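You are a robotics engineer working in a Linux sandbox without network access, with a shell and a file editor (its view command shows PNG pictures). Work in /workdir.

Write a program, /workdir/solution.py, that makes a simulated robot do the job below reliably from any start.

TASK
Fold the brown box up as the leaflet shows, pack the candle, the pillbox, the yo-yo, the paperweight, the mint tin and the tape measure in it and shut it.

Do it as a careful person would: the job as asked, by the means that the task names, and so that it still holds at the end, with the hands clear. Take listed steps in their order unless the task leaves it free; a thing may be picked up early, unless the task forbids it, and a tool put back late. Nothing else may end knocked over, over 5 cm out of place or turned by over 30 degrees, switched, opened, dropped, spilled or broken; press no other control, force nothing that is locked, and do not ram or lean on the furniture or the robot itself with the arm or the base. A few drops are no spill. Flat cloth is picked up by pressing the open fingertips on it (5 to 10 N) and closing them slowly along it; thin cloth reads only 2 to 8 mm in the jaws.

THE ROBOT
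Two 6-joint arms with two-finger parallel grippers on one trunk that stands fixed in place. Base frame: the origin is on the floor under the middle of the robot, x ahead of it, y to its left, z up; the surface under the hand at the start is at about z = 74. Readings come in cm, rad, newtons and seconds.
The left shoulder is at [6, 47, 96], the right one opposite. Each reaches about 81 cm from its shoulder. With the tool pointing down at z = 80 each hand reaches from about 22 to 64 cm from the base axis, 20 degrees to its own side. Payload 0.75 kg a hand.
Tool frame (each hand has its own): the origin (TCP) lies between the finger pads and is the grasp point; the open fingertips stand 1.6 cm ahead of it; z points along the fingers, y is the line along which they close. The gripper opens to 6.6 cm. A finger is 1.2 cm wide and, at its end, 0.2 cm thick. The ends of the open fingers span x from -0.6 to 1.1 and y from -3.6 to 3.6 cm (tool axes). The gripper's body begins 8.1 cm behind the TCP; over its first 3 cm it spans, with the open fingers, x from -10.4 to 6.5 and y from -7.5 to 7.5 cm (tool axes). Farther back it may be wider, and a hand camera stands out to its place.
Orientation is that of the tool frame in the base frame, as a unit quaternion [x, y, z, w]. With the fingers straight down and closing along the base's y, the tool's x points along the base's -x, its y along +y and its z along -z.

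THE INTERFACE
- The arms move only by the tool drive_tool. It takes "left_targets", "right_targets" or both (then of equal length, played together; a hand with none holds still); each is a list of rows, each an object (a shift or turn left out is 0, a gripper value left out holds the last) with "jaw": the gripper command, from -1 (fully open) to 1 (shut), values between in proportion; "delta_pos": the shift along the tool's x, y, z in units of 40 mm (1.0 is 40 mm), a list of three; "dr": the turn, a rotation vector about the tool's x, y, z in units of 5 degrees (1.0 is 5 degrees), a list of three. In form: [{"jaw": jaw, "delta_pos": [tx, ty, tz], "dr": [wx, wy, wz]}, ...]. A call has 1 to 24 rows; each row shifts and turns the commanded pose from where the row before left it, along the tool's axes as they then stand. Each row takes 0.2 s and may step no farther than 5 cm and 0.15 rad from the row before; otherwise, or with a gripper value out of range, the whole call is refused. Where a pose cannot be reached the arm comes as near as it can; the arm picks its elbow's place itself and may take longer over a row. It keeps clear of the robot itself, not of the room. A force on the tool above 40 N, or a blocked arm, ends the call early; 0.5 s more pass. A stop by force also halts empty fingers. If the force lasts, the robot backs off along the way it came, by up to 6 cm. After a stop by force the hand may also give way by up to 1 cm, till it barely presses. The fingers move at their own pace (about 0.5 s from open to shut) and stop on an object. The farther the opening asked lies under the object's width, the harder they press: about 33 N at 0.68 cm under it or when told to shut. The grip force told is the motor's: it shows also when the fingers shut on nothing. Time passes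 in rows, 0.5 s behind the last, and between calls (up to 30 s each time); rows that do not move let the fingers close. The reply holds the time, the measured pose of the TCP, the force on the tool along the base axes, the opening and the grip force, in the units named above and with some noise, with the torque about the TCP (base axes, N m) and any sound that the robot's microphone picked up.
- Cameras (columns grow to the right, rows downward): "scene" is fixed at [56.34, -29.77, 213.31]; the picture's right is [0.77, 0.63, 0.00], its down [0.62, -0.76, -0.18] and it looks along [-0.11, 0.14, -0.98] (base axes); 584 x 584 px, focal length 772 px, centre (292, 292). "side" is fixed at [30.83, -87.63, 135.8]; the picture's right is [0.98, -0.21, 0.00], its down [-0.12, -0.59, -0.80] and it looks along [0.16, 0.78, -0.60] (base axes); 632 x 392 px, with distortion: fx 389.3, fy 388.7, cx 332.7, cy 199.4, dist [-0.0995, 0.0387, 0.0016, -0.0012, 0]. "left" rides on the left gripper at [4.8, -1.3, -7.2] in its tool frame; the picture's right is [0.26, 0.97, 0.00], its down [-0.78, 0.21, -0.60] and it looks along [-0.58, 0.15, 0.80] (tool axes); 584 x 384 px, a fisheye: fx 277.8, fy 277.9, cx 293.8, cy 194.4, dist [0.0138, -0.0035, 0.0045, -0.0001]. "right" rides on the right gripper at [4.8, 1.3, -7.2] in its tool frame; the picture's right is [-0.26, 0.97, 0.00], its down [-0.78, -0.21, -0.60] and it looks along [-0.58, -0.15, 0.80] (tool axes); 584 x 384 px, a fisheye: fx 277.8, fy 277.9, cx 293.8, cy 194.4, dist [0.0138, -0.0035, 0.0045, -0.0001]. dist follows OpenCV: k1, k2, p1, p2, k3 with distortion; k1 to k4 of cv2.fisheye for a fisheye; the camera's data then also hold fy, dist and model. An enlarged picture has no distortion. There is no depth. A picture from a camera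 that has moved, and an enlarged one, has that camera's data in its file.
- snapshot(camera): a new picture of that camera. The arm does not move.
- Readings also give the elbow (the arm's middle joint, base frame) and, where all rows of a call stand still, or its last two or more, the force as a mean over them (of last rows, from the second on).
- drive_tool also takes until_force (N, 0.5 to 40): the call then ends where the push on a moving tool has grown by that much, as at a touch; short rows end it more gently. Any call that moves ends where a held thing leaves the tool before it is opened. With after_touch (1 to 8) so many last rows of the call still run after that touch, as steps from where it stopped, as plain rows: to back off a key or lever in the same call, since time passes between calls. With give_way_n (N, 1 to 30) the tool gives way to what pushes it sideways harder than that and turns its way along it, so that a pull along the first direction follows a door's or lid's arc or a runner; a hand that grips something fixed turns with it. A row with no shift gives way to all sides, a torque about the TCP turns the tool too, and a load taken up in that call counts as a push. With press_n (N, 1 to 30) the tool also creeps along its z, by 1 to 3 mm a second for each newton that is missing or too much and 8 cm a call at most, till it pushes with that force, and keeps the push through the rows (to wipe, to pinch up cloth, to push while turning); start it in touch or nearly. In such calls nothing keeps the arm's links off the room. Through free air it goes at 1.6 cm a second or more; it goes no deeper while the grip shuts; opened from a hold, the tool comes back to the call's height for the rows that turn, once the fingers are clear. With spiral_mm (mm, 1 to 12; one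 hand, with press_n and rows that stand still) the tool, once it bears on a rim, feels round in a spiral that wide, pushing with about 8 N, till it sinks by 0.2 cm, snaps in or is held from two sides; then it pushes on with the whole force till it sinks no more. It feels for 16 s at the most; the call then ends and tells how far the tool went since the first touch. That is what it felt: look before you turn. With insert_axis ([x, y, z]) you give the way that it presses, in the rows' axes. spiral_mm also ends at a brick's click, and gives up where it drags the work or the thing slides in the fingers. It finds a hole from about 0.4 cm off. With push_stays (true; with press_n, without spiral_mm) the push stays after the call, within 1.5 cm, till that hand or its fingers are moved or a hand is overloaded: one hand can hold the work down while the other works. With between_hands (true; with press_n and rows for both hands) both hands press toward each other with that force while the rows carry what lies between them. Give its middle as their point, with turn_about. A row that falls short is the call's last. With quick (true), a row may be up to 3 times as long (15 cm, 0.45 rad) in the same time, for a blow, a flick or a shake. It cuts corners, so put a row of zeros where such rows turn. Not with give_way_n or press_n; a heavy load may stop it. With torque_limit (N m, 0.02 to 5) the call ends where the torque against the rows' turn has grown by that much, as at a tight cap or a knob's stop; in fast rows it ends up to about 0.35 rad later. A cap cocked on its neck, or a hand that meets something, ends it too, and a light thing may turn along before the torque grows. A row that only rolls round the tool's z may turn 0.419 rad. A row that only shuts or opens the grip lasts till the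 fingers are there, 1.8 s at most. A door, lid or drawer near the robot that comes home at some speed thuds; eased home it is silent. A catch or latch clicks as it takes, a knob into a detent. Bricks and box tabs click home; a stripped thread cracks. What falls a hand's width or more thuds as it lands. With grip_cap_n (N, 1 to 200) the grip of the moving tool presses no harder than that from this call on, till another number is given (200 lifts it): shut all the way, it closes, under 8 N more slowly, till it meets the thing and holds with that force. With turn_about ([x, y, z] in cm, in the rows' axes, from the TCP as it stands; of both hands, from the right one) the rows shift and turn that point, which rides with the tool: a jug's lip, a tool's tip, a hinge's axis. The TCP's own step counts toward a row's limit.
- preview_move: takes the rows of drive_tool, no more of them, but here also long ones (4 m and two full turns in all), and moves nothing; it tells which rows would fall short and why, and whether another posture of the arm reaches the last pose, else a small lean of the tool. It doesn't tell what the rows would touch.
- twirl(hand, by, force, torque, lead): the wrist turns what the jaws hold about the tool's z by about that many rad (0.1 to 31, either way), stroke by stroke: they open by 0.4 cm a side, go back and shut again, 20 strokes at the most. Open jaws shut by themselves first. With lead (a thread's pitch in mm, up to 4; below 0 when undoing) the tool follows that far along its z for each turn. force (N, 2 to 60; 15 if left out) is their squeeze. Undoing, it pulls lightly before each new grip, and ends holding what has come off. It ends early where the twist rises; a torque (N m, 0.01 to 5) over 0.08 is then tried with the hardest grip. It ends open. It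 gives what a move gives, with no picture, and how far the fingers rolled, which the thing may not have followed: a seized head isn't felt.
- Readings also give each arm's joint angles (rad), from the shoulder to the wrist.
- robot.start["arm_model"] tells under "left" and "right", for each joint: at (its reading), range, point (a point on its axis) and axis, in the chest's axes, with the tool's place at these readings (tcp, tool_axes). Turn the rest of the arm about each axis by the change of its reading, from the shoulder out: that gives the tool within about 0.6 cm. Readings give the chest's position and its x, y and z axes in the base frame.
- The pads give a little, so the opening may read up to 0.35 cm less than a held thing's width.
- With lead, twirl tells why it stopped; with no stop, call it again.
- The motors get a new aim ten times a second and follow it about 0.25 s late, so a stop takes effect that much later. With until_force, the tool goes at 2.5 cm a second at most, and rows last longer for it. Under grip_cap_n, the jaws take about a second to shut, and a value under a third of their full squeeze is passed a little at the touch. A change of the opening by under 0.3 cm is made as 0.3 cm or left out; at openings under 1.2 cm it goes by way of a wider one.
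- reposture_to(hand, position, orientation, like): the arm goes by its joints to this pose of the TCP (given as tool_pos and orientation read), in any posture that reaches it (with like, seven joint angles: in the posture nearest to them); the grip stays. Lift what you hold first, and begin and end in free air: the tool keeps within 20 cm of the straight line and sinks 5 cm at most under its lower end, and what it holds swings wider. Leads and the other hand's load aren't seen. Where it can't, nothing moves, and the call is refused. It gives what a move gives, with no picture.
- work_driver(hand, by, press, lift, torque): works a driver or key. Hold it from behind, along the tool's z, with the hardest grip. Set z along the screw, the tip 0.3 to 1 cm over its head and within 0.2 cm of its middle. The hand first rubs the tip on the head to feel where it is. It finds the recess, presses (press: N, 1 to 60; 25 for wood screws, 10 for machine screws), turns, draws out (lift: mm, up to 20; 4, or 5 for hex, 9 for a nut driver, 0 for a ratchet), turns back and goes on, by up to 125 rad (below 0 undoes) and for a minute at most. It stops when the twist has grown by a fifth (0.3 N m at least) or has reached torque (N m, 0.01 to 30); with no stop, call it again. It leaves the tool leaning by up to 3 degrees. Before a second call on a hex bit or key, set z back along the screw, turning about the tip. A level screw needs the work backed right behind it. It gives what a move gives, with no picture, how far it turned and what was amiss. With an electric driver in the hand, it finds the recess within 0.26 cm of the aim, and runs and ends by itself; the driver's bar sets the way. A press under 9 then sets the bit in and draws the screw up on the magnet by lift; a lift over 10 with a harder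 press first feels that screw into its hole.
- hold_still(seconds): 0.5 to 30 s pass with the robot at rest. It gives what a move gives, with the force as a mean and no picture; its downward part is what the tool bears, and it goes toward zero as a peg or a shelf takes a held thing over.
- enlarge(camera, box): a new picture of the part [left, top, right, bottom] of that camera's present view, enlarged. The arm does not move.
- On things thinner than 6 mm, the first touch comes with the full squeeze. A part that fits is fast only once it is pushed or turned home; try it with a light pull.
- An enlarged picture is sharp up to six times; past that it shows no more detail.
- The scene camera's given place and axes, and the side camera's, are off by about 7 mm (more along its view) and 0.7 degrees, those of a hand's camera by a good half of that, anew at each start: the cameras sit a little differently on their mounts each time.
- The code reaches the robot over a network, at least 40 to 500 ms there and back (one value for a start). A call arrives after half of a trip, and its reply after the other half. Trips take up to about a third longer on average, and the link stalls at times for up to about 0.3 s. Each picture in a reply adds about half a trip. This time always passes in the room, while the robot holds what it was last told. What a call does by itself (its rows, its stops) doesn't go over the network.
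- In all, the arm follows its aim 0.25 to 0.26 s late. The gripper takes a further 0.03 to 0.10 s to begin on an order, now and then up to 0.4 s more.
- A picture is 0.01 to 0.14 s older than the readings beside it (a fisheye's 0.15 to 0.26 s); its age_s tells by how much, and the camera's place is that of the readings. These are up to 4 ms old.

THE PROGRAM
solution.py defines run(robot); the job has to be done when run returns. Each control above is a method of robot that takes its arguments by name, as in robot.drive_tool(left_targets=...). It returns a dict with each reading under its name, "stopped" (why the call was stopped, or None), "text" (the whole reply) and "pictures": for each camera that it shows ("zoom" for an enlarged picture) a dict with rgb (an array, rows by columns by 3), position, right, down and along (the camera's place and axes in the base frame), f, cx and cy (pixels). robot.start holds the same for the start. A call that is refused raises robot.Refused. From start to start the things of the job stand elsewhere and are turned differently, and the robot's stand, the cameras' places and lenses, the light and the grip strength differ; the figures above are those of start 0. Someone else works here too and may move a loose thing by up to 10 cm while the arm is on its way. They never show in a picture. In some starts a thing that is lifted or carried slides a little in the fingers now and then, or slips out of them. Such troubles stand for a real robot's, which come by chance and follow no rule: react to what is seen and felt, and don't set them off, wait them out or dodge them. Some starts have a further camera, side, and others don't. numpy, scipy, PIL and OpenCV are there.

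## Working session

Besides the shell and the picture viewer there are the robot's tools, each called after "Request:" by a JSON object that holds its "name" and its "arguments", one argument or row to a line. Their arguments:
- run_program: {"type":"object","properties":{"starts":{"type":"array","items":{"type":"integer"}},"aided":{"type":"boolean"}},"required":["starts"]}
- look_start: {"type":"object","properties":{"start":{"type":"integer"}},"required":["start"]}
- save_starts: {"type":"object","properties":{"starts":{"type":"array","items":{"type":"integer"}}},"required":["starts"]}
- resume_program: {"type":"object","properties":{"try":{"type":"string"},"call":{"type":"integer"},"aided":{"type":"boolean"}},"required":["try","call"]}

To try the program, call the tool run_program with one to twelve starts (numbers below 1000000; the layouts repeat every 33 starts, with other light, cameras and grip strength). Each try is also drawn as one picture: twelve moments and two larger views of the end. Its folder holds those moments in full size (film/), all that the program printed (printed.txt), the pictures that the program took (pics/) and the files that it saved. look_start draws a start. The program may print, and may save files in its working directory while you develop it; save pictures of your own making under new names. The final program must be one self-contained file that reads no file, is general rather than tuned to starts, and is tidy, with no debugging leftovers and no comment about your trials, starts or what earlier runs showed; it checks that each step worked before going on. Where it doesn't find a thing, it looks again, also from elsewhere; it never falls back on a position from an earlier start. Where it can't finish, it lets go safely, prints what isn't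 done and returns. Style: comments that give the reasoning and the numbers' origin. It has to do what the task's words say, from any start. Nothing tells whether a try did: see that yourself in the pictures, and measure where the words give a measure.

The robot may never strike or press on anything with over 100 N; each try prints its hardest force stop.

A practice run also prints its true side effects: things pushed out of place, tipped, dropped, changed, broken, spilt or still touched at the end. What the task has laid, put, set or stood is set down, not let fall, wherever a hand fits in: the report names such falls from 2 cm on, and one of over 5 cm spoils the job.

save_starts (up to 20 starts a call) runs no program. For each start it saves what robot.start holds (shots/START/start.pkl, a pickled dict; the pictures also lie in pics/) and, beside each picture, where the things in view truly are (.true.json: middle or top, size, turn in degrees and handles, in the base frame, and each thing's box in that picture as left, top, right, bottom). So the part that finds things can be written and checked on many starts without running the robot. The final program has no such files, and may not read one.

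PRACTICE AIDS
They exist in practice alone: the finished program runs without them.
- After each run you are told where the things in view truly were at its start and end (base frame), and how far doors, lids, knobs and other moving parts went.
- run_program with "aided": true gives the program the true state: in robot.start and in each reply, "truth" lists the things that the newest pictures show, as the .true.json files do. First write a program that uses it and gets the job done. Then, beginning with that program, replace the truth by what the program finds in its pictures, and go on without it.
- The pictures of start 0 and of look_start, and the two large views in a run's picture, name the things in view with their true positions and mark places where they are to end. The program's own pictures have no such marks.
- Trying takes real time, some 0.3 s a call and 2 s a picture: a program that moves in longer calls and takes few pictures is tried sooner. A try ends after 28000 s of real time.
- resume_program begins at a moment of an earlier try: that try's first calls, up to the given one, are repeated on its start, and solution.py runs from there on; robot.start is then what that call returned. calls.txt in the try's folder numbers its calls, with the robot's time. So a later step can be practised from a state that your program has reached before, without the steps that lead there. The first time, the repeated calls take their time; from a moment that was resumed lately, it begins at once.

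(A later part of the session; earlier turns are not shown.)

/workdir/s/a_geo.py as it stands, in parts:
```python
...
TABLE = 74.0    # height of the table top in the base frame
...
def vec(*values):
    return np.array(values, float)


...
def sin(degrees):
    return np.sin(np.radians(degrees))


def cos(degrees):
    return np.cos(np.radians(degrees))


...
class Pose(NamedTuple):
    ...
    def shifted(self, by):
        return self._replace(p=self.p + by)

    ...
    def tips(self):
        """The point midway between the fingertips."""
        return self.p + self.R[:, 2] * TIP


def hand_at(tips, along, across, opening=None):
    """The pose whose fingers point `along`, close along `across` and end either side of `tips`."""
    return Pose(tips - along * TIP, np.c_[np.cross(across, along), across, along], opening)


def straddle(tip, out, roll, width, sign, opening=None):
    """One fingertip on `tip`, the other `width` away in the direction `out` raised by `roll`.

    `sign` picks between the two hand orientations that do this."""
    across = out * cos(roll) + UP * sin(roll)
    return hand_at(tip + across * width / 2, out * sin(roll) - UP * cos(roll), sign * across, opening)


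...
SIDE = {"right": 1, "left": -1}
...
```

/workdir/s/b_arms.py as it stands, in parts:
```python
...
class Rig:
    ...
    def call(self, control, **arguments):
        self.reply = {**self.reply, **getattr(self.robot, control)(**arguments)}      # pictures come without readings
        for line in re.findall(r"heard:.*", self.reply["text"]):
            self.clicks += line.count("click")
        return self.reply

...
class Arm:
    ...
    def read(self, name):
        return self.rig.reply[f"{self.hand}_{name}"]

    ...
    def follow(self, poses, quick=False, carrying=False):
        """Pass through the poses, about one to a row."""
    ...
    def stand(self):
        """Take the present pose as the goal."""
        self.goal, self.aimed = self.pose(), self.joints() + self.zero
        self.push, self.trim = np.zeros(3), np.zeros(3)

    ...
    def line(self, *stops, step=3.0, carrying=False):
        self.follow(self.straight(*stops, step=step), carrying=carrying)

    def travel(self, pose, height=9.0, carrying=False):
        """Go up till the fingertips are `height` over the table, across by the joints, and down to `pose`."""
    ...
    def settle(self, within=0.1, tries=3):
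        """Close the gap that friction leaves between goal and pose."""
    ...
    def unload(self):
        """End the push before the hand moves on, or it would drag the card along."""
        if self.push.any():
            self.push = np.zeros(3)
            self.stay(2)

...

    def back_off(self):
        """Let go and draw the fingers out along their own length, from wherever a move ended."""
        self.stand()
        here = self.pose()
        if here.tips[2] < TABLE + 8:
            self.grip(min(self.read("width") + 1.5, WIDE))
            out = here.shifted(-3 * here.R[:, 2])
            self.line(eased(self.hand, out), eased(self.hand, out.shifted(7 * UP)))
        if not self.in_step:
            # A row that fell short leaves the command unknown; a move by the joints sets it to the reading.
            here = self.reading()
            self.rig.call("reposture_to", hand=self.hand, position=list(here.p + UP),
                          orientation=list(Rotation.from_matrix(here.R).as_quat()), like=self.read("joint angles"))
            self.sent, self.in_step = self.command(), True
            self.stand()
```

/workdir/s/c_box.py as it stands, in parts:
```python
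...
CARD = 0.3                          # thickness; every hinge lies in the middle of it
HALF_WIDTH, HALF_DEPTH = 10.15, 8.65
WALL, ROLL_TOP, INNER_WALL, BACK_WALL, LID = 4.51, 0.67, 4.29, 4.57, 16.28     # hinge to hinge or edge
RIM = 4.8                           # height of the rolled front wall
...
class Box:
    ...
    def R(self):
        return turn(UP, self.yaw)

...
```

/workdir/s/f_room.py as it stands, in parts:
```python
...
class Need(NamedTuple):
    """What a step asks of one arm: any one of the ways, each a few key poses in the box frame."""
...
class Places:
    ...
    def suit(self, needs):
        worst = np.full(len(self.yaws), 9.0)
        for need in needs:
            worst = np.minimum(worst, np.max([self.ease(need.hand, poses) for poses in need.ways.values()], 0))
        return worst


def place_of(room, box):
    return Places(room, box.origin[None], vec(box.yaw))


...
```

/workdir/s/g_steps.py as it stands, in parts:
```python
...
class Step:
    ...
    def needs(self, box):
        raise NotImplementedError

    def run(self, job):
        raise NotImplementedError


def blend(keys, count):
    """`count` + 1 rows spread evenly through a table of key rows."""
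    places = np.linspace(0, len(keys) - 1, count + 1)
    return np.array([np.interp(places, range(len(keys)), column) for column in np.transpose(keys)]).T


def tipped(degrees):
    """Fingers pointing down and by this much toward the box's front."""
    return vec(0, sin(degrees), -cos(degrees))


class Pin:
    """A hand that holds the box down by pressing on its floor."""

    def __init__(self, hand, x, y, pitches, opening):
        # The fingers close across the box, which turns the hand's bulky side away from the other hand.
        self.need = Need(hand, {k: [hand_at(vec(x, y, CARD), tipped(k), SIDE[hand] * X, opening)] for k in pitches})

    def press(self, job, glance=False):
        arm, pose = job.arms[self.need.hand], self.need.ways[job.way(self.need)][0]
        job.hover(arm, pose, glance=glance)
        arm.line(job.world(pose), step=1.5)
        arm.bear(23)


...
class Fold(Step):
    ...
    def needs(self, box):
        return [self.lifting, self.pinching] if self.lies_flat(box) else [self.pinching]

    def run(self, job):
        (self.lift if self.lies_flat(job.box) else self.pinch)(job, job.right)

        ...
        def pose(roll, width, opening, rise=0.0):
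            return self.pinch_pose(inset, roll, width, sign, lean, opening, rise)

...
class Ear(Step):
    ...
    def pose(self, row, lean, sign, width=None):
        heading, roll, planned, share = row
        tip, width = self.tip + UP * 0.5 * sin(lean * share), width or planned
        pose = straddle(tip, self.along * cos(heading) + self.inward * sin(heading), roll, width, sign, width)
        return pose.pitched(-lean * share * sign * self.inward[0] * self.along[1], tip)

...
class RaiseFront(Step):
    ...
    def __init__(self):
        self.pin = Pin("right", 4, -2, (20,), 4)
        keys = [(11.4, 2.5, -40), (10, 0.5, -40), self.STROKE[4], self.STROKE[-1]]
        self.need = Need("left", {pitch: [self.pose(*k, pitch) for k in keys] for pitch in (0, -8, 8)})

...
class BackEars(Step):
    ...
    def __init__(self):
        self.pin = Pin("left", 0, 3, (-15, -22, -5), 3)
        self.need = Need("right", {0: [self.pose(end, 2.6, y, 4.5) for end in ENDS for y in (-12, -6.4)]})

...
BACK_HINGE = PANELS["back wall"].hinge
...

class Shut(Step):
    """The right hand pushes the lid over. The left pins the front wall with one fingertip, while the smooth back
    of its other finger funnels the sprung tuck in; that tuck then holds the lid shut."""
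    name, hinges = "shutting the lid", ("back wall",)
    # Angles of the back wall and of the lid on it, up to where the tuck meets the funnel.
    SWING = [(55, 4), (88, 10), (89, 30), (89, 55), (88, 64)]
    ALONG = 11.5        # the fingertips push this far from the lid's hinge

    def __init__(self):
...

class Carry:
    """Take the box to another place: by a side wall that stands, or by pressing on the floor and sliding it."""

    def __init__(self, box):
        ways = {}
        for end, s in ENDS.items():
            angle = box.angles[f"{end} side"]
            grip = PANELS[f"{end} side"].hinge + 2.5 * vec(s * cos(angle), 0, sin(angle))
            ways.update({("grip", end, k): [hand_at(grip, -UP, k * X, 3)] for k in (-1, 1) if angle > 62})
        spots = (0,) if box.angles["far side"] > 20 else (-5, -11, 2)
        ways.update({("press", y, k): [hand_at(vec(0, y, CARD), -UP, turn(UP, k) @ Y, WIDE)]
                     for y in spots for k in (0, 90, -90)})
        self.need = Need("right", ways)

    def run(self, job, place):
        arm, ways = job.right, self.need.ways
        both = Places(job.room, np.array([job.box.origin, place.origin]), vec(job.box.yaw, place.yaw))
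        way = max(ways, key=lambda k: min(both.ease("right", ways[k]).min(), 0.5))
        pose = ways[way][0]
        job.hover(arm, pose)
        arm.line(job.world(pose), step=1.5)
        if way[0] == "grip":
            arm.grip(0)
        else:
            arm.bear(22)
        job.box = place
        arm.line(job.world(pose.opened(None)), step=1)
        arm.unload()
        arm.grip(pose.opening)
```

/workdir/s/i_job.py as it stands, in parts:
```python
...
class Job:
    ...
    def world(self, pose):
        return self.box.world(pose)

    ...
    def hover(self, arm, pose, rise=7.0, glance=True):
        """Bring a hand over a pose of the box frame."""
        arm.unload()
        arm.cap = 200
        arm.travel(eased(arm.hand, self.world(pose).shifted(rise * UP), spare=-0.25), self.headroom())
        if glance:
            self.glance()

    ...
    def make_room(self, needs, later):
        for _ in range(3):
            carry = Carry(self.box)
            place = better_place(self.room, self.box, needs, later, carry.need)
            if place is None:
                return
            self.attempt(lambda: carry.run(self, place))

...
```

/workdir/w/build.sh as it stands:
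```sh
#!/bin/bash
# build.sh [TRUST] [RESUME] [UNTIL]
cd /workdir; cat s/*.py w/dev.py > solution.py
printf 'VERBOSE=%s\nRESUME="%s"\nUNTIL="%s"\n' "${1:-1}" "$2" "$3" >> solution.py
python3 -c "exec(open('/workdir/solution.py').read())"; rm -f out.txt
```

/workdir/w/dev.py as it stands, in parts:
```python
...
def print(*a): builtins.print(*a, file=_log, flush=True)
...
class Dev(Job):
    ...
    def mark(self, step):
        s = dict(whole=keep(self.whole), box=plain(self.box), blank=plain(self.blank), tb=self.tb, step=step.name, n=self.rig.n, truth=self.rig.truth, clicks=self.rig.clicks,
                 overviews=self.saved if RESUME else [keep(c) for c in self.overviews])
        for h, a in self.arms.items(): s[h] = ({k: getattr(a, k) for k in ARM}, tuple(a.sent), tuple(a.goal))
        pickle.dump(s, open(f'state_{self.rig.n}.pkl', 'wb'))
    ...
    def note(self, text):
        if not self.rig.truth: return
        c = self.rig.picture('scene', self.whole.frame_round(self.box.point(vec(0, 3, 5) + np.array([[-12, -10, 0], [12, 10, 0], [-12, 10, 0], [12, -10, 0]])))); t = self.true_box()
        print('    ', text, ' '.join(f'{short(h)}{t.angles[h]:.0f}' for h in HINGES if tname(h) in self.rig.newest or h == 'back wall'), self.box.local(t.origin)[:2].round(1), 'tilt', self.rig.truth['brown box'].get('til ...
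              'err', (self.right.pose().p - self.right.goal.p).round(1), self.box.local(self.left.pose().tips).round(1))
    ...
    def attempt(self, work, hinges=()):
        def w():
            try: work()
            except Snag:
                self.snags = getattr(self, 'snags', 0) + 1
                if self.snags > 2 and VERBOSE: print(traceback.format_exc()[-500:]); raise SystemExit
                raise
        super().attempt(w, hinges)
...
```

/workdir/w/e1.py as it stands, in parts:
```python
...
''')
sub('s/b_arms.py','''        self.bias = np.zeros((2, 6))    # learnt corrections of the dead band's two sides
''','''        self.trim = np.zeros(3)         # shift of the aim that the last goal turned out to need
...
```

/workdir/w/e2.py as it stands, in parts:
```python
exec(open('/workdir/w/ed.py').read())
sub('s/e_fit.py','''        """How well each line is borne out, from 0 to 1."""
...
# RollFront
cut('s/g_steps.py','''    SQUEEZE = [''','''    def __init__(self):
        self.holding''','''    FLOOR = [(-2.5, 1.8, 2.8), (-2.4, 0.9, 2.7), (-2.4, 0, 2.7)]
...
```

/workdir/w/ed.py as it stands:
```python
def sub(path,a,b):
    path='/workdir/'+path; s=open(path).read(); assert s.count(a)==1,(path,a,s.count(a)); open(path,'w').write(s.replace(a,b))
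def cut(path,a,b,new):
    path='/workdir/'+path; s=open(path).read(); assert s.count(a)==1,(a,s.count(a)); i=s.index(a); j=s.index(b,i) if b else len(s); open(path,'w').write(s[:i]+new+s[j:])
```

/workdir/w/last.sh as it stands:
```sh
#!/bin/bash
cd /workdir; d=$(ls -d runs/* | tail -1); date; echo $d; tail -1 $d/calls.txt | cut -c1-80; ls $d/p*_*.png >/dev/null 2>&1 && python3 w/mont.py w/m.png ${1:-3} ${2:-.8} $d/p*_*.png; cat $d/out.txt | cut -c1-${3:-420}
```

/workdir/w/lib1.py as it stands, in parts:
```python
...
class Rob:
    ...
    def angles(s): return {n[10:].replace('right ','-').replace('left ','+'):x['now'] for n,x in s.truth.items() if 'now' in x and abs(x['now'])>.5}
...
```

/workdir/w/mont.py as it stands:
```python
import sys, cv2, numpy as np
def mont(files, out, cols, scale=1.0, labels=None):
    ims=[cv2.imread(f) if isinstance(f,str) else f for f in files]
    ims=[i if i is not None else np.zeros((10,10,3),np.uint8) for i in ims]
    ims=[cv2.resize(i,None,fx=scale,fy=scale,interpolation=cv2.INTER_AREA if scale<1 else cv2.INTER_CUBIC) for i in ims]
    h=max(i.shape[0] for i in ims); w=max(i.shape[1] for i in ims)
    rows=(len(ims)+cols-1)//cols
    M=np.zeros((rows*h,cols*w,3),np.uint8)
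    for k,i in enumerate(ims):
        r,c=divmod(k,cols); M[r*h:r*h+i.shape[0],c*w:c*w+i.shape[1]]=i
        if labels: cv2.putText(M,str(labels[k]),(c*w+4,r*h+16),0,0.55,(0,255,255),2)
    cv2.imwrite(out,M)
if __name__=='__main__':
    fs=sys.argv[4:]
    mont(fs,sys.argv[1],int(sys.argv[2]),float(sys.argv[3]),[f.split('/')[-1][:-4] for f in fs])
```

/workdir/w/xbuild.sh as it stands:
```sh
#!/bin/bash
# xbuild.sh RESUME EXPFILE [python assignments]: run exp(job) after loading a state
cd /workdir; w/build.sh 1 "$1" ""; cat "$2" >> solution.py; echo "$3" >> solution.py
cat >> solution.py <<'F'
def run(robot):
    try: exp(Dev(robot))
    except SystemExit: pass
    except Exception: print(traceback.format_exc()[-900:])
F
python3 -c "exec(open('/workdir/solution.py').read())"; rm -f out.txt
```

```bash
cd /workdir; w/last.sh 3 .8 200 | sed 's/err \[[^]]*\] //'
```

```text
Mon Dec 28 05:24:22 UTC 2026
runs/065_start0
588 1006.1 s snapshot
STEP 335 rolling the inner wall into its slots
   STOP 352 row 3 (left hand): the held thing left the tool; the comman
   way l (0, 1) 1.7
    362 heard: click, click
  look 370 t619 [ 38.3 -10.8] 25 F90
STEP 370 folding the far wing
  carry to [40. -7.] 4.0
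  look 380 t640 [39.9 -7. ] 4 
  look 400 t676 [40.  -7.1] 4 fw18
  look 421 t715 [38.3 -7.1] 2 fw40
  look 442 t748 [37.7 -6.9] 1 fw90/87
STEP 442 folding the near wing
  look 456 t775 [37.8 -6.8] 1 fw90/87 nw27/28
  look 476 t807 [38.3 -6.5] 1 fw90/87 nw93/92
STEP 476 folding the tuck
  look 496 t838 [38.4 -6.7] 1 K6/0 fw90/87
   STOP 511 row 2 (right hand): the held thing left the tool; the comma
  look 516 t870 [38.6 -6.8] 1 K28/27 fw90/87
  look 535 t900 [38.7 -5.9] 1 K69/70
STEP 535 squaring the back ears
  look 565 t960 [38.7 -5.9] 1 fbe90/92 nbe93/94
STEP 565 raising the back wall
   way r near 2.3
  look 588 t1006 [38.8 -5.8] 2 B27/29 K77/70 fw84/87 nw89/90
STEP 588 shutting the lid
```

View /workdir/runs/065_start0/film.png

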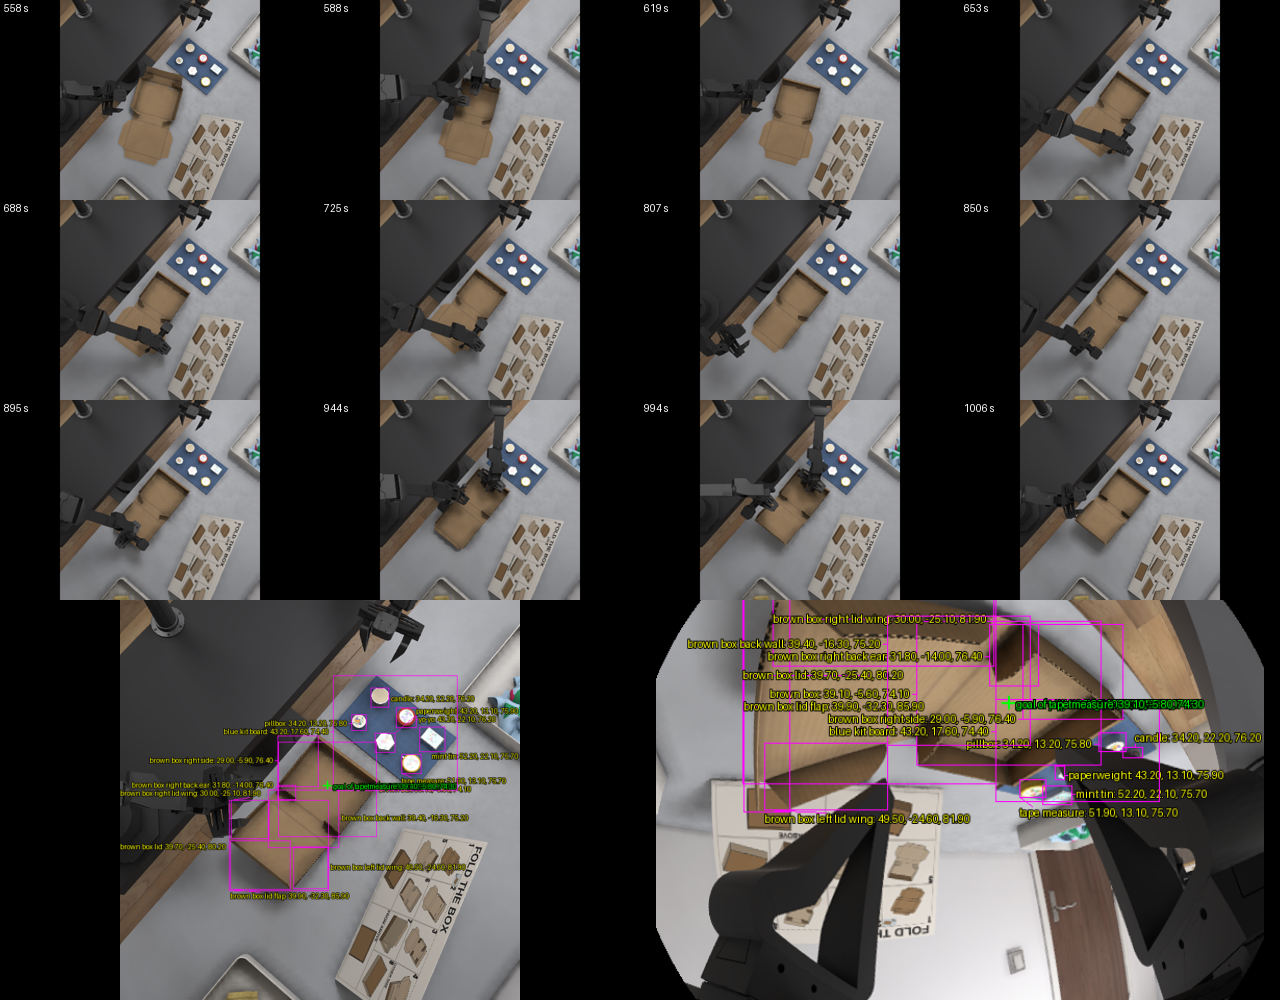

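```bash
cd /workdir; ls runs/065_start0 | grep -v pkl; ls runs/065_start0/*.pkl | xargs -n1 basename | tr '\n' ' '
```

```text
calls.txt
film
film.png
out.txt
pics
printed.txt
solution.py
trace.txt
d001_look.pkl d002_look.pkl d003_look.pkl d004_look.pkl d005_look.pkl d006_look.pkl d007_look.pkl d008_look.pkl d009_look.pkl d010_look.pkl d011_look.pkl d012_look.pkl state_335.pkl state_370.pkl state_442.pkl state_476.pkl state_535.pkl state_565.pkl state_588.pkl 
```

```bash
cd /workdir; cat > w/x3.py <<'E'
def exp(job):
    s = job.steps[0]
    print('suit', place_of(job.room, job.box).suit(s.needs(job.box)))
    job.make_room(s.needs(job.box), [])
    job.mark(s); print('MARK', job.rig.n)
    job.attempt(lambda: s.run(job), s.hinges)
    job.note('end')
E
w/xbuild.sh 065_start0/state_588.pkl w/x3.py
```

```text
(no output)
```

Request:
{"name": "resume_program", "arguments": {
  "try": "065_start0",
  "call": 588,
  "aided": true
}}

```text
start 0: the program ran to its end; ended at 1075 s after 52 calls; force stops 1, the hardest at 40 N; side effects: none; picture: runs/066_start0/film.png
truly, at the start (base frame, cm): brown box middle [41.4, -15.2, 74.1], turned -172.0 degrees; candle middle [34.2, 22.2, 76.2], turned -90.0 degrees; brown box inside top [41.5, -15.3, 74.3], turned -172.0 degrees; pillbox middle [34.2, 13.2, 75.8], turned -90.0 degrees; yo-yo middle [43.2, 22.1, 76.2], turned -90.0 degrees; paperweight middle [43.2, 13.1, 75.9], turned -90.0 degrees; mint tin middle [52.2, 22.1, 75.7], turned -90.0 degrees; tape measure middle [51.9, 13.1, 75.7], turned -90.0 degrees; blue kit board middle [43.2, 17.6, 74.4], turned -90.0 degrees; brown box right front ear middle [27.7, -5.7, 74.1], turned to -0.0 degrees (shut 90.0, open 0.0); brown box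 wall top middle [39.7, -1.8, 74.1], turned to -0.0 degrees (shut 90.0, open 0.0); brown box front wall middle [40.0, -4.3, 74.1], turned to -0.0 degrees (shut 90.0, open 0.0); brown box inner wall middle [39.3, 0.8, 74.1], turned to 0.0 degrees (shut 90.0, open 0.0); brown box right side middle [29.1, -16.8, 74.1], turned to 0.0 degrees (shut 90.0, open 0.0); brown box left front ear middle [52.3, -2.4, 74.1], turned to -0.0 degrees (shut 90.0, open 0.0); brown box right back ear middle [30.6, -27.6, 74.1], turned to 0.0 degrees (shut 90.0, open 0.0)
truly, at the end (base frame, cm): brown box middle [40.2, -0.7, 74.1], turned -180.0 degrees; candle middle [34.2, 22.2, 76.2], turned -90.0 degrees; brown box inside top [40.2, -0.9, 74.3], turned -180.0 degrees; pillbox middle [34.2, 13.2, 75.8], turned -90.0 degrees; yo-yo middle [43.2, 22.2, 76.2], turned -90.0 degrees; paperweight middle [43.2, 13.2, 75.9], turned -90.0 degrees; mint tin middle [52.2, 22.1, 75.7], turned -90.0 degrees; tape measure middle [52.0, 13.1, 75.7], turned -90.0 degrees; brown box right front ear middle [32.9, 7.6, 76.4], turned to 89.6 degrees (shut 90.0, open 0.0); blue kit board middle [43.2, 17.7, 74.4], turned -90.0 degrees; brown box wall top middle [40.2, 7.6, 78.7], turned to 86.2 degrees (shut 90.0, open 0.0); brown box front wall middle [40.2, 8.0, 76.4], turned to 89.4 degrees (shut 90.0, open 0.0); brown box inner wall middle [40.2, 7.2, 76.5], turned to 92.8 degrees (shut 90.0, open 0.0); brown box left front ear middle [47.5, 7.6, 76.4], turned to 89.6 degrees (shut 90.0, open 0.0); brown box right side middle [30.1, -0.7, 76.4], turned to 90.8 degrees (shut 90.0, open 0.0); brown box lid middle [40.2, -11.9, 85.8], turned to 42.0 degrees (shut 90.0, open 0.0)
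truly, parts that move: brown box right front ear turns from 90 (shut) to 0 (open) degrees: -0 at the start, -0 to 90.2 on the way, 89.6 at the end; brown box wall top turns from 90 (shut) to 0 (open) degrees: -0 at the start, -0 to 98.4 on the way, 86.2 at the end; brown box front wall turns from 90 (shut) to 0 (open) degrees: -0 at the start, -0 to 90.7 on the way, 89.4 at the end; brown box inner wall turns from 90 (shut) to 0 (open) degrees: 0 at the start, 0 to 108.5 on the way, 92.8 at the end; brown box right side turns from 90 (shut) to 0 (open) degrees: 0 at the start, 0 to 90.9 on the way, 90.8 at the end; brown box left front ear turns from 90 (shut) to 0 (open) degrees: -0 at the start, -0 to 108 on the way, 89.6 at the end; brown box right back ear turns from 90 (shut) to 0 (open) degrees: 0 at the start, 0 to 172 on the way, 93.7 at the end; brown box right lid wing turns from 90 (shut) to 0 (open) degrees: 0.3 at the start, 0.3 to 165.1 on the way, 89.9 at the end
```

```bash
cd /workdir; w/last.sh 3 .8 200
```

```text
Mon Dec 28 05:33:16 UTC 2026
runs/066_start0
640 1075.3 s enlarge
suit [1.6]
MARK 588
     lid 66 F90 T85 I94 B91 L61 K70 ffe90 fw87 nfe90 [0.4 0. ] tilt 0 err [ 0.3 -0.2  0. ] [-1.9  8.   5.3]
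     lid 68 F90 T85 I94 B91 L63 K70 ffe90 fw87 nfe90 [0.4 0. ] tilt 0 err [ 0.3 -0.3  0.1] [-1.9  8.   5.3]
     lid 70 F90 T85 I94 B91 L65 K70 ffe90 fw87 nfe90 [0.4 0. ] tilt 0 err [ 0.3 -0.3  0.1] [-1.9  8.   5.3]
     lid 72 F89 T85 I94 B91 L65 K69 ffe90 fw87 nfe90 [0.5 0. ] tilt 0 err [ 0.4 -0.3  0.4] [-1.9  8.   5.2]
     lid 74 F89 T85 I94 B91 L66 K68 ffe90 fw87 nfe90 [0.5 0.1] tilt 0 err [ 0.4 -0.4  0.6] [-1.8  8.1  5.2]
     lid 76 F89 T86 I94 B91 L66 K67 ffe90 fw87 nfe90 [0.6 0.1] tilt 0 err [ 0.6 -0.5  0.9] [-1.8  8.1  5.2]
     lid 78 F89 T86 I93 B91 L66 K65 ffe90 fw87 nfe90 [0.7 0.1] tilt 0 err [ 0.7 -0.5  1.2] [-1.7  8.2  5.1]
     lid 80 F89 T86 I93 B89 L67 K65 ffe90 fw87 nfe90 [1.1 0.4] tilt 0 err [ 1.1 -0.4  1.6] [-1.4  8.4  5.1]
     lid 82 F89 T86 I93 B90 L67 K64 ffe90 fw87 nfe90 [1.2 0.4] tilt 0 err [ 1.1 -0.4  1.9] [-1.4  8.5  5.1]
     lid 84 F89 T86 I93 B90 L67 K63 ffe90 fw87 nfe90 [1.3 0.4] tilt 0 err [ 1.3 -0.4  2.3] [-1.2  8.6  5.1]
     lid 86 F89 T86 I93 B85 L75 K52 ffe90 fw87 nfe90 [1.7 0.6] tilt 0 err [ 1.6 -0.6  2.3] [-1.   8.8  5.1]
     lid 88 F89 T86 I93 B84 L75 K51 ffe90 fw87 nfe90 [1.7 0.7] tilt 0 err [ 1.7 -0.6  2.6] [-1.   8.8  5. ]
   STOP 628 row 1 (right hand): the force on the tool passed its limit 
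Stopped (the force on the tool passed its limit at 40 N); looking again.
  look 639 t1069 [39.8 -0.9] 1 err [-0.4 -0.2  0.5] B51/49 L42/42 fbe76 fw73
     end F89 T86 I93 B49 L42 ffe90 ns91 nfe90 [0.4 0.2] tilt 0 err [-0.1  0.1 -0.1] [-10.4  24.5  18. ]
```

```bash
cd /workdir; ls runs/066_start0/film runs/066_start0/pics | head -60; tail -32 runs/066_start0/trace.txt | cut -c1-150
```

```text
runs/066_start0/film:
00_558s.png
01_588s.png
02_653s.png
03_688s.png
04_725s.png
05_765s.png
06_850s.png
07_895s.png
08_944s.png
09_994s.png
10_1069s.png
11_1075s.png

runs/066_start0/pics:
646_right.json
646_right.png
648_zoom.json
648_zoom.png
663_zoom.json
663_zoom.png
665_zoom.json
665_zoom.png
667_zoom.json
667_zoom.png
669_zoom.json
669_zoom.png
671_zoom.json
671_zoom.png
673_zoom.json
673_zoom.png
675_zoom.json
675_zoom.png
677_zoom.json
677_zoom.png
679_zoom.json
679_zoom.png
681_zoom.json
681_zoom.png
683_zoom.json
683_zoom.png
686_zoom.json
686_zoom.png
692_zoom.json
692_zoom.png
693_right.json
693_right.png
696_scene.json
696_scene.png
697_zoom.json
697_zoom.png
698_right.json
698_right.png
699_zoom.json
699_zoom.png
592 1014 l 1  [-2.    7.93  5.72] e [-0.05 -0.08 -0.1 ] F [-6.  5.  3.] p0 w0.9/0.89 f0.1 way [ 0  1 -1 -1  0  1] t [ 0.1 -0.   0. ]
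593 1014 l 1  [-2.    7.93  5.72] e [ 0.04 -0.07 -0.04] F [ 6. -8. -9.] p0 w0.9/0.89 f0.0 way [-1 -1  0 -1  1  1] t [0.1 0.1 0.1]
594 1015 l 1  [-2.    7.93  5.72] e [-0.04  0.06 -0.03] F [ 8. -9. -8.] p0 w0.9/0.89 f0.1 way [-1 -1  1  0  1 -1] t [0.1 0.1 0.1]
595 1016 l 2  [-2.    7.93  5.12] e [-0.02  0.08  0.28] F [-3.  5.  8.] p0 w0.9/0.85 f0.0 way [-1  1  0  1 -1 -1] t [0.1 0.1 0.1]
596 1017 l 2  [-2.    7.93  5.12] e [ 0.05 -0.01  0.28] F [1. 1. 8.] p4 w0.9/0.85 f0.0 way [-1  1  0  1 -1 -1] t [0.1 0.1 0.1]
597 1018 l 2  [-2.    7.93  5.12] e [0.08 0.08 0.18] F [-2.  5. 13.] p13 w0.9/0.7 f0.1 way [-1  1  0  1 -1 -1] t [0.1 0.1 0.1]
598 1019 l 2  [-2.    7.93  5.12] e [0.09 0.06 0.17] F [-3.  4. 17.] p16 w0.9/0.7 f0.1 way [-1  1  0  1 -1 -1] t [0.1 0.1 0.1]
599 1024 r 20 Q [  0.65 -31.21  16.45] e [-0.12 -0.11 -0.1 ] F [-8.  3.  0.] p0 w4.0/4.0 f0.1 way [-1  1 -1  1  1  1] t [ 0.  0. -0.]
600 1026 r 7 Q [  2.   -33.32  10.46] e [-0.3   0.03 -0.09] F [-3.  1.  3.] p0 w4.0/4.0 f0.0 way [-1  1  1  1 -1 -1] t [ 0.  0. -0.]
601 1028 r 6  [  2.   -24.55   4.43] e [-0.12  0.03 -0.12] F [ 3. -1.  4.] p0 w4.0/4.0 f0.1 way [ 1  1  1  1 -1 -1] t [ 0.  0. -0.]
602 1032 r 20  [ 2.   -5.55 15.49] e [ 0.27 -0.39 -0.13] F [-7. -7.  3.] p0 w4.0/4.0 f0.1 way [ 1  1 -1  1 -1  1] t [ 0.  0. -0.]
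603 1036 r 13  [ 2.    1.03 10.12] e [ 0.31 -0.3   0.06] F [-8. -9.  2.] p0 w4.0/4.0 f1.4 way [ 1  1 -1 -1  1  1] t [ 0.  0. -0.]
604 1036 r 1  [2.   1.12 9.86] e [ 0.32 -0.23  0.04] F [ -7. -10.   1.] p0 w4.0/4.0 f0.6 way [ 1  1 -1 -1  1  1] t [ 0.  0. -0.]
606 1037 r 1  [2.   1.3  9.51] e [ 0.32 -0.26  0.08] F [-8. -8.  2.] p0 w4.0/4.0 f0.1 way [ 1  1 -1 -1  1  1] t [ 0.  0. -0.]
608 1038 r 1  [2.   1.46 9.16] e [ 0.31 -0.29  0.11] F [-7. -8.  5.] p0 w4.0/4.0 f0.1 way [ 1  1 -1  0 -1  0] t [ 0.  0. -0.]
610 1039 r 1  [2.  1.6 8.8] e [ 0.39 -0.35  0.38] F [-11. -13.   9.] p0 w4.0/3.96 f0.0 way [ 1  1 -1  1 -1 -1] t [ 0.  0. -0.]
612 1040 r 1  [2.   1.74 8.44] e [ 0.44 -0.4   0.64] F [-11. -14.  14.] p0 w4.0/3.96 f0.0 way [ 1  1 -1  1 -1 -1] t [ 0.  0. -0.]
614 1041 r 1  [2.   1.86 8.08] e [ 0.55 -0.5   0.93] F [-11. -16.  16.] p0 w4.0/4.03 f1.8 way [ 1  1 -1  1 -1 -1] t [ 0.  0. -0.]
616 1042 r 1  [2.   1.97 7.71] e [ 0.69 -0.53  1.23] F [-11. -17.  19.] p0 w4.0/4.11 f3.5 way [ 1  1 -1  1 -1 -1] t [ 0.  0. -0.]
618 1043 r 1  [2.   2.07 7.33] e [ 1.08 -0.42  1.6 ] F [-10. -16.  21.] p0 w4.0/4.07 f2.7 way [ 1  1 -1  1 -1 -1] t [ 0.  0. -0.]
620 1044 r 1  [2.   2.16 6.96] e [ 1.16 -0.41  1.92] F [-10. -17.  25.] p0 w4.0/4.14 f4.1 way [ 1  1 -1  1 -1 -1] t [ 0.  0. -0.]
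622 1045 r 1  [2.   2.23 6.58] e [ 1.32 -0.41  2.27] F [-10. -19.  27.] p0 w4.0/4.11 f3.9 way [ 1  1 -1  1 -1 -1] t [ 0.  0. -0.]
624 1046 r 1  [2.   2.29 6.2 ] e [ 1.63 -0.63  2.34] F [-11. -18.  28.] p0 w4.0/4.11 f3.6 way [ 1  1 -1  1 -1 -1] t [ 0.  0. -0.]
626 1047 r 1  [2.   2.34 5.82] e [ 1.7  -0.64  2.65] F [-11. -21.  30.] p0 w4.0/4.14 f4.1 way [ 1  1 -1  1 -1 -1] t [ 0.  0. -0.]
STOP stopped in row 1 (right hand): the force on the tool passed its limit at 40 N (the readings are from after the stop); the commanded pose is now t
628 1048 r 1  [2.   2.37 5.43] e [ 1.9  -0.77  3.04] F [-1. -2.  1.] p0 w4.0/4.0 f0.1 way [ 1  1 -1  1 -1 -1] t [0. 0. 0.]
629 1049 l 2  [-0.76  9.18  4.92] e [ 0.26  0.29 -0.15] F [0. 2. 1.] p0 w2.4/2.33 f0.1 way [-1  0  0  0 -1  0] t [0. 0. 0.]
630 1050 l 4  [-0.8  11.26 14.07] e [-0.09  0.01 -0.12] F [-0.  0. -7.] p0 w2.4/2.37 f0.1 way [-1 -1 -1 -1  1  1] t [0. 0. 0.]
631 1055 r 20 Q [  2.83 -26.04  18.05] e [-0.23  0.13 -0.07] F [10.  2. -1.] p0 w6.6/6.59 f0.0 way [-1 -1  1  1  1 -1] t [0. 0. 0.]
632 1057 r 7 Q [ -1.97 -32.59  18.  ] e [-0.17  0.14 -0.09] F [10. -1. -2.] p0 w6.6/6.59 f0.0 way [-1 -1  1  1  1 -1] t [0. 0. 0.]
635 1065 r 7 Q [ -7.81 -33.95  18.  ] e [-0.11  0.05 -0.08] F [ 9. -1. -1.] p0 w6.6/6.59 f0.1 way [-1 -1  1  1 -1  1] t [0. 0. 0.]
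636 1069 l 18 Q [-8.49 29.78 18.  ] e [-0.09 -0.18 -0.04] F [ 8. -6. -2.] p0 w6.6/6.59 f0.0 way [-1 -1  1 -1  1 -1] t [0. 0. 0.]
```

View /workdir/runs/066_start0/film.png

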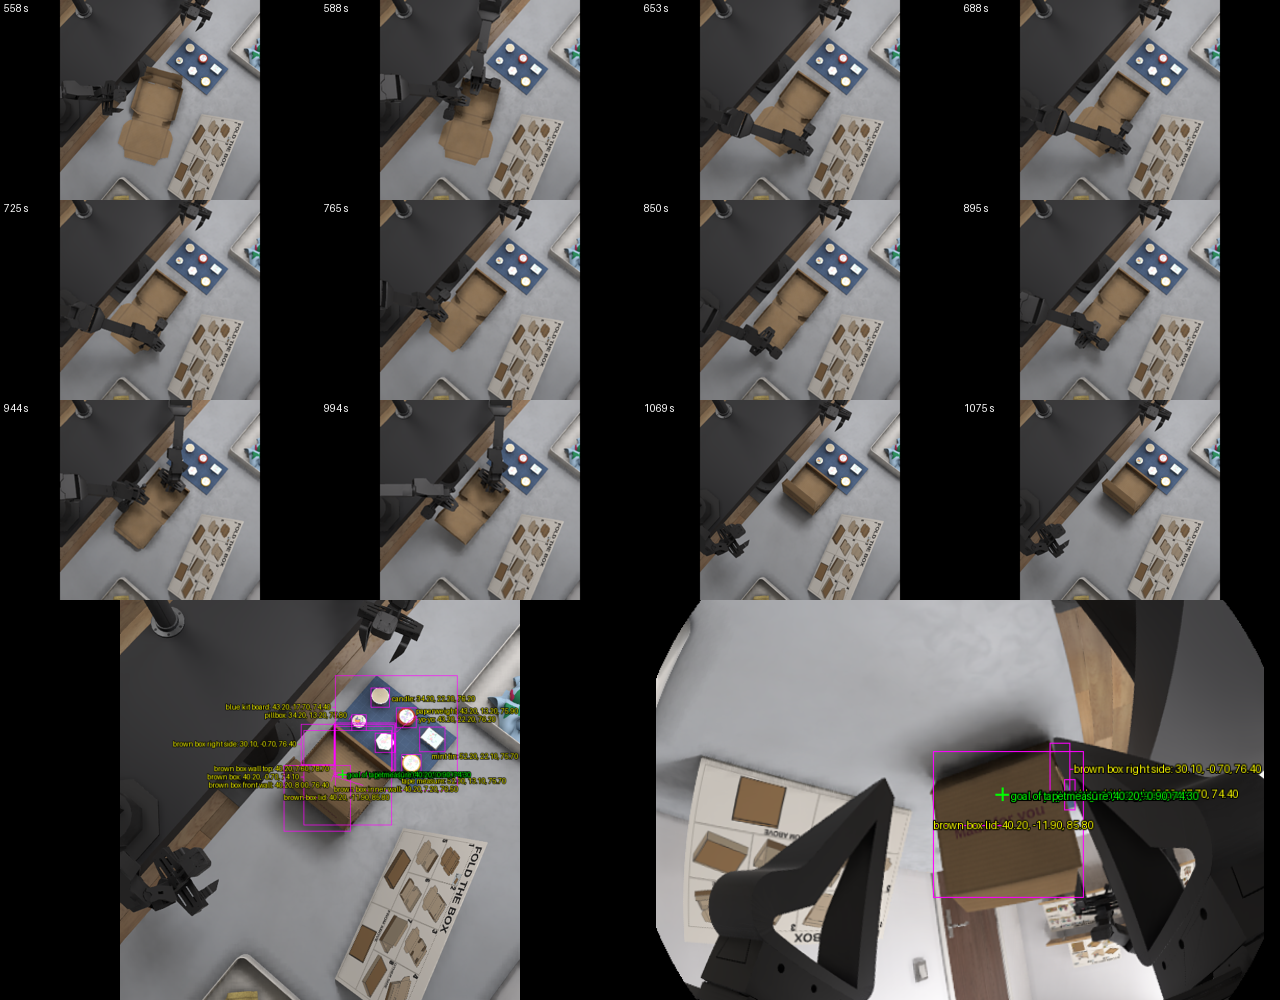

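```bash
cd /workdir; python3 w/mont.py w/m.png 2 1.0 runs/066_start0/pics/667_zoom.png runs/066_start0/pics/683_zoom.png; grep -n "def shut" -A45 w/p3.py | head -90
```

```text
91:def shut(b):
92-    h='right'; fresh(b); be=beta(b); b.jaw[h]=jw(4); S=14
93-    b.jmove({h:pusher(b,S,be,0,1.5,(0,-7,9))},grip_cap_n=200); b.move({h:pusher(b,S,be,0,1.5,(0,-7,0))}); b.move({h:pusher(b,S,be,0,1.5)}); lidst(b,'at')
94-    key=[(be,0),(55,4),(88,10),(89,30),(89,55),(87,70),(83,79),(79,85),(79,88),(80,92),(86,92),(90,90)]
95-    for (a,c),(a1,c1) in zip(key,key[1:]):
96-        n=int(abs(a1+c1-a-c)/5)+2; b.play({h:[pusher(b,S,a+(a1-a)*k/n,c+(c1-c)*k/n) for k in range(1,n+1)]}); lidst(b,f'{a1},{c1} {b.err(h).round(1)}')
97-        if c1 in(79,88): b.zoom('side',b.W(V(0,5,5)),20,'c')
98-    for F in(15,22): print(b.bear(h,F)); lidst(b,'pressed')
99-    b.press(h,0); b.move({h:pusher(b,S,90,90,3)},step=.5); lidst(b,'off'); up(b,h,16); b.jmove(PARK); lidst(b,'end'); b.zoom('side',b.W(V(0,0,3)),20,'c')
100-def guide(b,x=-2,y=8.25,F=18,t=30):
101-    h='left'; z=V(0,-np.sin(rad(t)),-np.cos(rad(t))); R=tool(z,V(-1,0,0)); p=lambda dz:b.W(V(x,y,4.8+dz)-z*TIP+R[:,0]*.2,R)
102-    b.jaw[h]=jw(3); b.jmove({h:p(5)},grip_cap_n=200); b.move({h:p(.6)}); b.settle([h],.08,4); b.move({h:p(0)},step=.3); print('guide',R[:,0],ik(h,*p(0)),b.bear(h,F),b.err(h))
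103:def shut(b):
104-    h='right'; fresh(b); be=beta(b); b.jaw[h]=jw(4); S=12.5; guide(b)
105-    P=lambda *a:pusher(b,*a,x=2)
106-    b.jmove({h:P(14,be,0,1.5,(0,-7,9))},grip_cap_n=200); b.move({h:P(14,be,0,1.5,(0,-7,0))}); b.move({h:P(S,be,0,2.5)}); lidst(b,'at')
107-    key=[(be,0),(55,4),(88,10),(89,30),(89,55),(88,70),(87,75),(86,79),(86,83),(87,86)]
108-    for (a,c),(a1,c1) in zip(key,key[1:]):
109-        n=int(abs(a1+c1-a-c)/5)+2; b.play({h:[P(S,a+(a1-a)*k/n,c+(c1-c)*k/n) for k in range(1,n+1)]})
110-        if c1 in(55,70): b.settle([h],.15,2)
111-        lidst(b,f'{a1},{c1} {b.err(h).round(1)}')
112-        if c1 in(79,83): b.zoom('side',b.W(V(0,5,5)),20,'c')
113-        if c1==83: b.press('left',0); p,R=b.goal['left']; b.move({'left':(p+b.Rb()@V(0,4,3),R)}); lidst(b,'left off')
114-    b.mark('down'); return P
115-def probes(b,P):
116-    h='right'; S=12.5
117-    def peek(tag):
118-        b.press(h,0); b.move({h:P(S,90,90,1.5)},step=.5); lidst(b,'   after '+tag); b.move({h:P(S,90,89)},step=.5)
119-    for g in(87,88,89,90): b.move({h:P(S,90,g)}); b.settle([h],.1,2); b.robot.hold_still(seconds=1.5); lidst(b,f'dwell{g} {b.err(h)}')
120-    peek('dwell'); b.move({h:P(S,90,91)}); print(b.bear(h,33)); lidst(b,'hard'); peek('hard')
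121-    b.move({h:P(S,90,91)}); print(b.bear(h,20)); b.move({h:P(S+.6,90,91)},step=.2); lidst(b,'fwd'); peek('fwd')
122-def set_flap(b,k,to):
123-    h='right'; name,C,o,L=FL[k]; b.pic('scene'); a0=ang(b,name); sg=-1 if k!='wing-' else 1
124-    if k=='tuck': sg=-1
125-    b.jaw[h]=jw(3); b.jmove({h:gpose(b,C,o,a0,8,sg)},grip_cap_n=200); b.move({h:gpose(b,C,o,a0,1.8,sg)}); b.settle([h],.15,2); b.grip(h,0)
126-    groll(b,h,C,o,1.8,sg,a0,to); b.pic('scene'); m=ang(b,name); groll(b,h,C,o,1.8,sg,to,to+28); b.grip(h,3); up(b,h,10); b.pic('scene'); print(k,a0,'to',m,'rest',ang(b,name))
```

View /workdir/w/m.png

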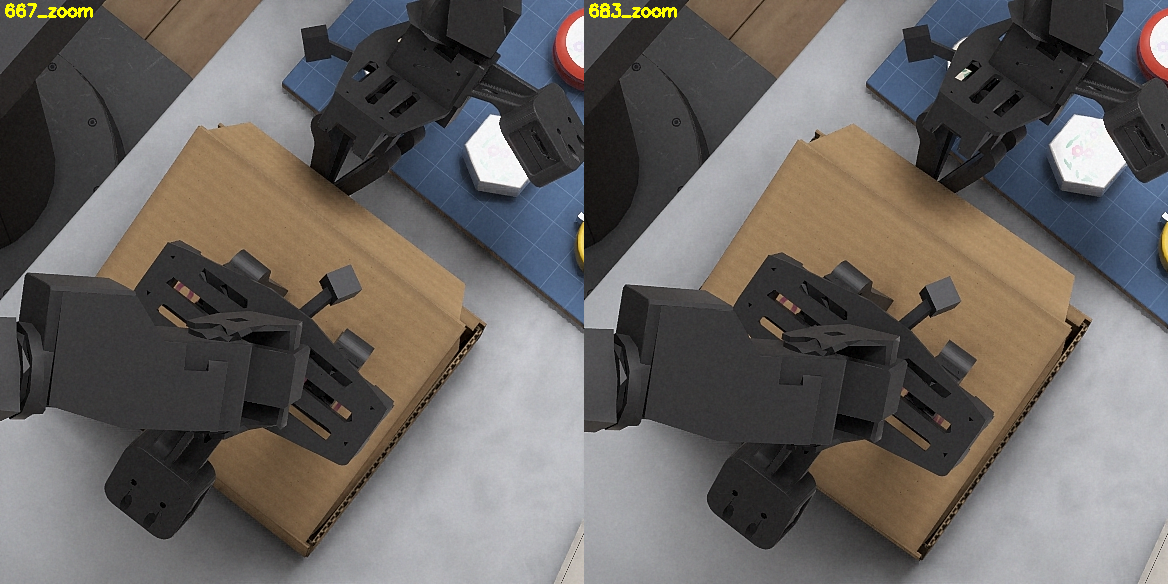

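```bash
cd /workdir
python3 - <<'E'
exec(open('/workdir/w/ed.py').read())
cut('s/g_steps.py','class Shut(Step):','class Carry:','''def on_lid(back, lid, along, out=0.0):
    """The point `along` from the lid's hinge and `out` from its outer face, at these angles of back wall and lid."""
    way, outward = vec(0, -cos(back + lid), sin(back + lid)), vec(0, -sin(back + lid), -cos(back + lid))
    return BACK_HINGE + BACK_WALL * vec(0, -cos(back), sin(back)) + along * way + (out + CARD / 2) * outward


class Shut(Step):
    """The right hand pushes the lid over while the left pins the box. Then the right backs the box, and the left
    takes the lid's front corner between its fingertips and steers the tuck in.

    The tuck has to be steered because it is left sprung: its push on the front wall is all that holds the lid."""
    name, hinges = "shutting the lid", ("back wall",)
    # Back wall, lid, where the front fingertip pushes, the hand's tilt and opening. In the last row the rear
    # fingertip has come to lie against the back wall.
    SWING = np.array([(25, 0, 15, 55, 1), (60, 4, 13.5, 55, 1), (88, 10, 11, 50, 2), (89, 35, 7, 45, 4.5),
                      (89, 55, 5, 42, 5.9), (89, 66, 5, 38.5, 5.95)])
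    BACK, TUCK = 89, 110        # the tuck's edge clears the front wall by 1 cm at this angle

    def __init__(self):
        self.pin = Pin("left", vec(0, HALF_DEPTH - 0.3, RIM + 0.3), (-45,), 3)
        self.pushing = Need("right", {sign: [self.behind(self.SWING[0], sign)] + [self.pusher(*k, sign)
                                                                                 for k in self.SWING[1:]]
                                      for sign in (1, -1)})
        self.steering = Need("left", {sign: [self.presser(66, -5, 6, sign, 2), self.nest(72, 45, sign),
                                             self.nest(81, self.TUCK, sign), self.presser(91, -12, 5, sign)]
                                      for sign in (1, -1)})

    @staticmethod
    def pusher(back, lid, along, tilt, opening, sign, off=0.0):
        return straddle(on_lid(back, lid, along, off), -Y, -tilt, opening, sign, opening)

    def behind(self, row, sign):
        return self.pusher(*row, sign, 1.5).shifted(-6 * Y)

    def presser(self, lid, roll, opening, sign, off=0.0):
        return straddle(on_lid(self.BACK, lid, LID - 2, off), Y, roll, opening, sign, opening)

    def nest(self, lid, tuck, sign):
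        """One fingertip on the lid and the other on the tuck, 2.3 cm from its crease."""
        u, n = 2.3 * vec(cos(tuck), -sin(tuck)) + CARD / 2 * vec(sin(tuck), cos(tuck) - 1)
        _, y, z = on_lid(self.BACK, lid, LID + u, n) - on_lid(self.BACK, lid, LID - 2)
        return self.presser(lid, np.degrees(np.arctan2(z, y)), np.hypot(y, z), sign)

    def done(self, job):
        return job.box.angles["back wall"] + job.box.angles["lid"] >= 174

    def needs(self, box):
        return [self.pin.need, self.pushing, self.steering]

    def run(self, job):
        arm, sign = job.right, job.way(self.pushing)
        back, lid = job.box.angles["back wall"], job.box.angles["lid"]
        slopes = self.SWING[:, :2].sum(1)
        start = [np.interp(min(back + lid, 120), slopes, column) for column in self.SWING.T[2:]]
        keys = [(back, lid, *start)] + [(b, max(k, lid), *rest) for b, k, *rest in self.SWING if b + k > back + lid]
        swing = [self.pusher(*row, sign) for a, b in zip(keys, keys[1:])
                 for row in blend([a, b], int((sum(b[:2]) - sum(a[:2])) / 5) + 2)[1:]]
        self.pin.press(job, glance=True)
        job.hover(arm, self.behind(keys[0], sign), rise=4, glance=False)
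        arm.line(job.world(self.behind(keys[0], sign)), job.world(self.pusher(*keys[0], sign, 1)))
        arm.follow(job.world(pose) for pose in swing)
        arm.settle(0.1, 2)
        job.note("over")
        self.steer(job, job.left, job.way(self.steering))
        arm.line(arm.goal.shifted(-4 * arm.goal.R[:, 2]))
        job.note("right off")

    def steer(self, job, arm, sign):
        arm.unload()
        arm.line(arm.goal.shifted(job.box.R @ vec(0, 7, 5)))
        job.note("unpinned")
        clear = self.presser(66, -5, 6, sign, 2)
        arm.travel(job.world(clear.shifted(vec(0, 6, 1))), 10)
        arm.line(job.world(clear))
        arm.settle(0.15, 2)
        arm.line(job.world(self.presser(72, -5, 6, sign)), step=0.6)
        job.note("taken")
        start = np.clip(job.box.angles["tuck"] - 12, 30, 70)
        arm.line(job.world(self.nest(72, start, sign)), step=0.6)
        arm.follow(job.world(self.nest(72, tuck, sign)) for tuck in np.linspace(start, self.TUCK, 12))
        arm.settle(0.1, 2)
        job.note("nested")
        arm.follow(job.world(self.nest(lid, self.TUCK, sign)) for lid in np.arange(73, 82))
        job.note("in")
        arm.line(job.world(self.presser(81, -12, 3, sign)), job.world(self.presser(81, -12, 5.5, sign)), step=0.6)
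        job.note("let go")
        arm.line(job.world(self.presser(92, -12, 5.5, sign)), step=0.4)
        job.note("down")
        job.rig.call("hold_still", seconds=10)      # the creases settle in this time
        arm.line(job.world(self.presser(92, -12, 5.5, sign, 3)), step=0.6)
        job.note("left off")


''')
sub('s/g_steps.py','''    """A hand that holds the box down by pressing on its floor."""

    def __init__(self, hand, x, y, pitches, opening):''','''    """A hand that holds the box down by pressing on a spot of it."""

    def __init__(self, hand, spot, pitches, opening):''')
sub('s/g_steps.py','hand_at(vec(x, y, CARD), tipped(k), SIDE[hand] * X, opening)','hand_at(spot, tipped(k), SIDE[hand] * X, opening)')
sub('s/g_steps.py','Pin("right", 4, -2, (20,), 4)','Pin("right", vec(4, -2, CARD), (20,), 4)')
s=open('/workdir/s/g_steps.py').read().replace('Pin("left", 0, 3, (-15, -22, -5), 3)','Pin("left", vec(0, 3, CARD), (-15, -22, -5), 3)'); open('/workdir/s/g_steps.py','w').write(s)
sub('s/b_arms.py','''    def back_off(self):
        """Let go and draw the fingers out along their own length, from wherever a move ended."""
        self.stand()
        here = self.pose()
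        if here.tips[2] < TABLE + 8:''','''    def back_off(self):
        """Let go and draw the fingers out along their own length, from wherever a move ended."""
        self.stand()
        here = self.pose()
        if here.tips[2] < TABLE + 14:''')
E
w/xbuild.sh 065_start0/state_588.pkl w/x3.py
```

```text
(no output)
```

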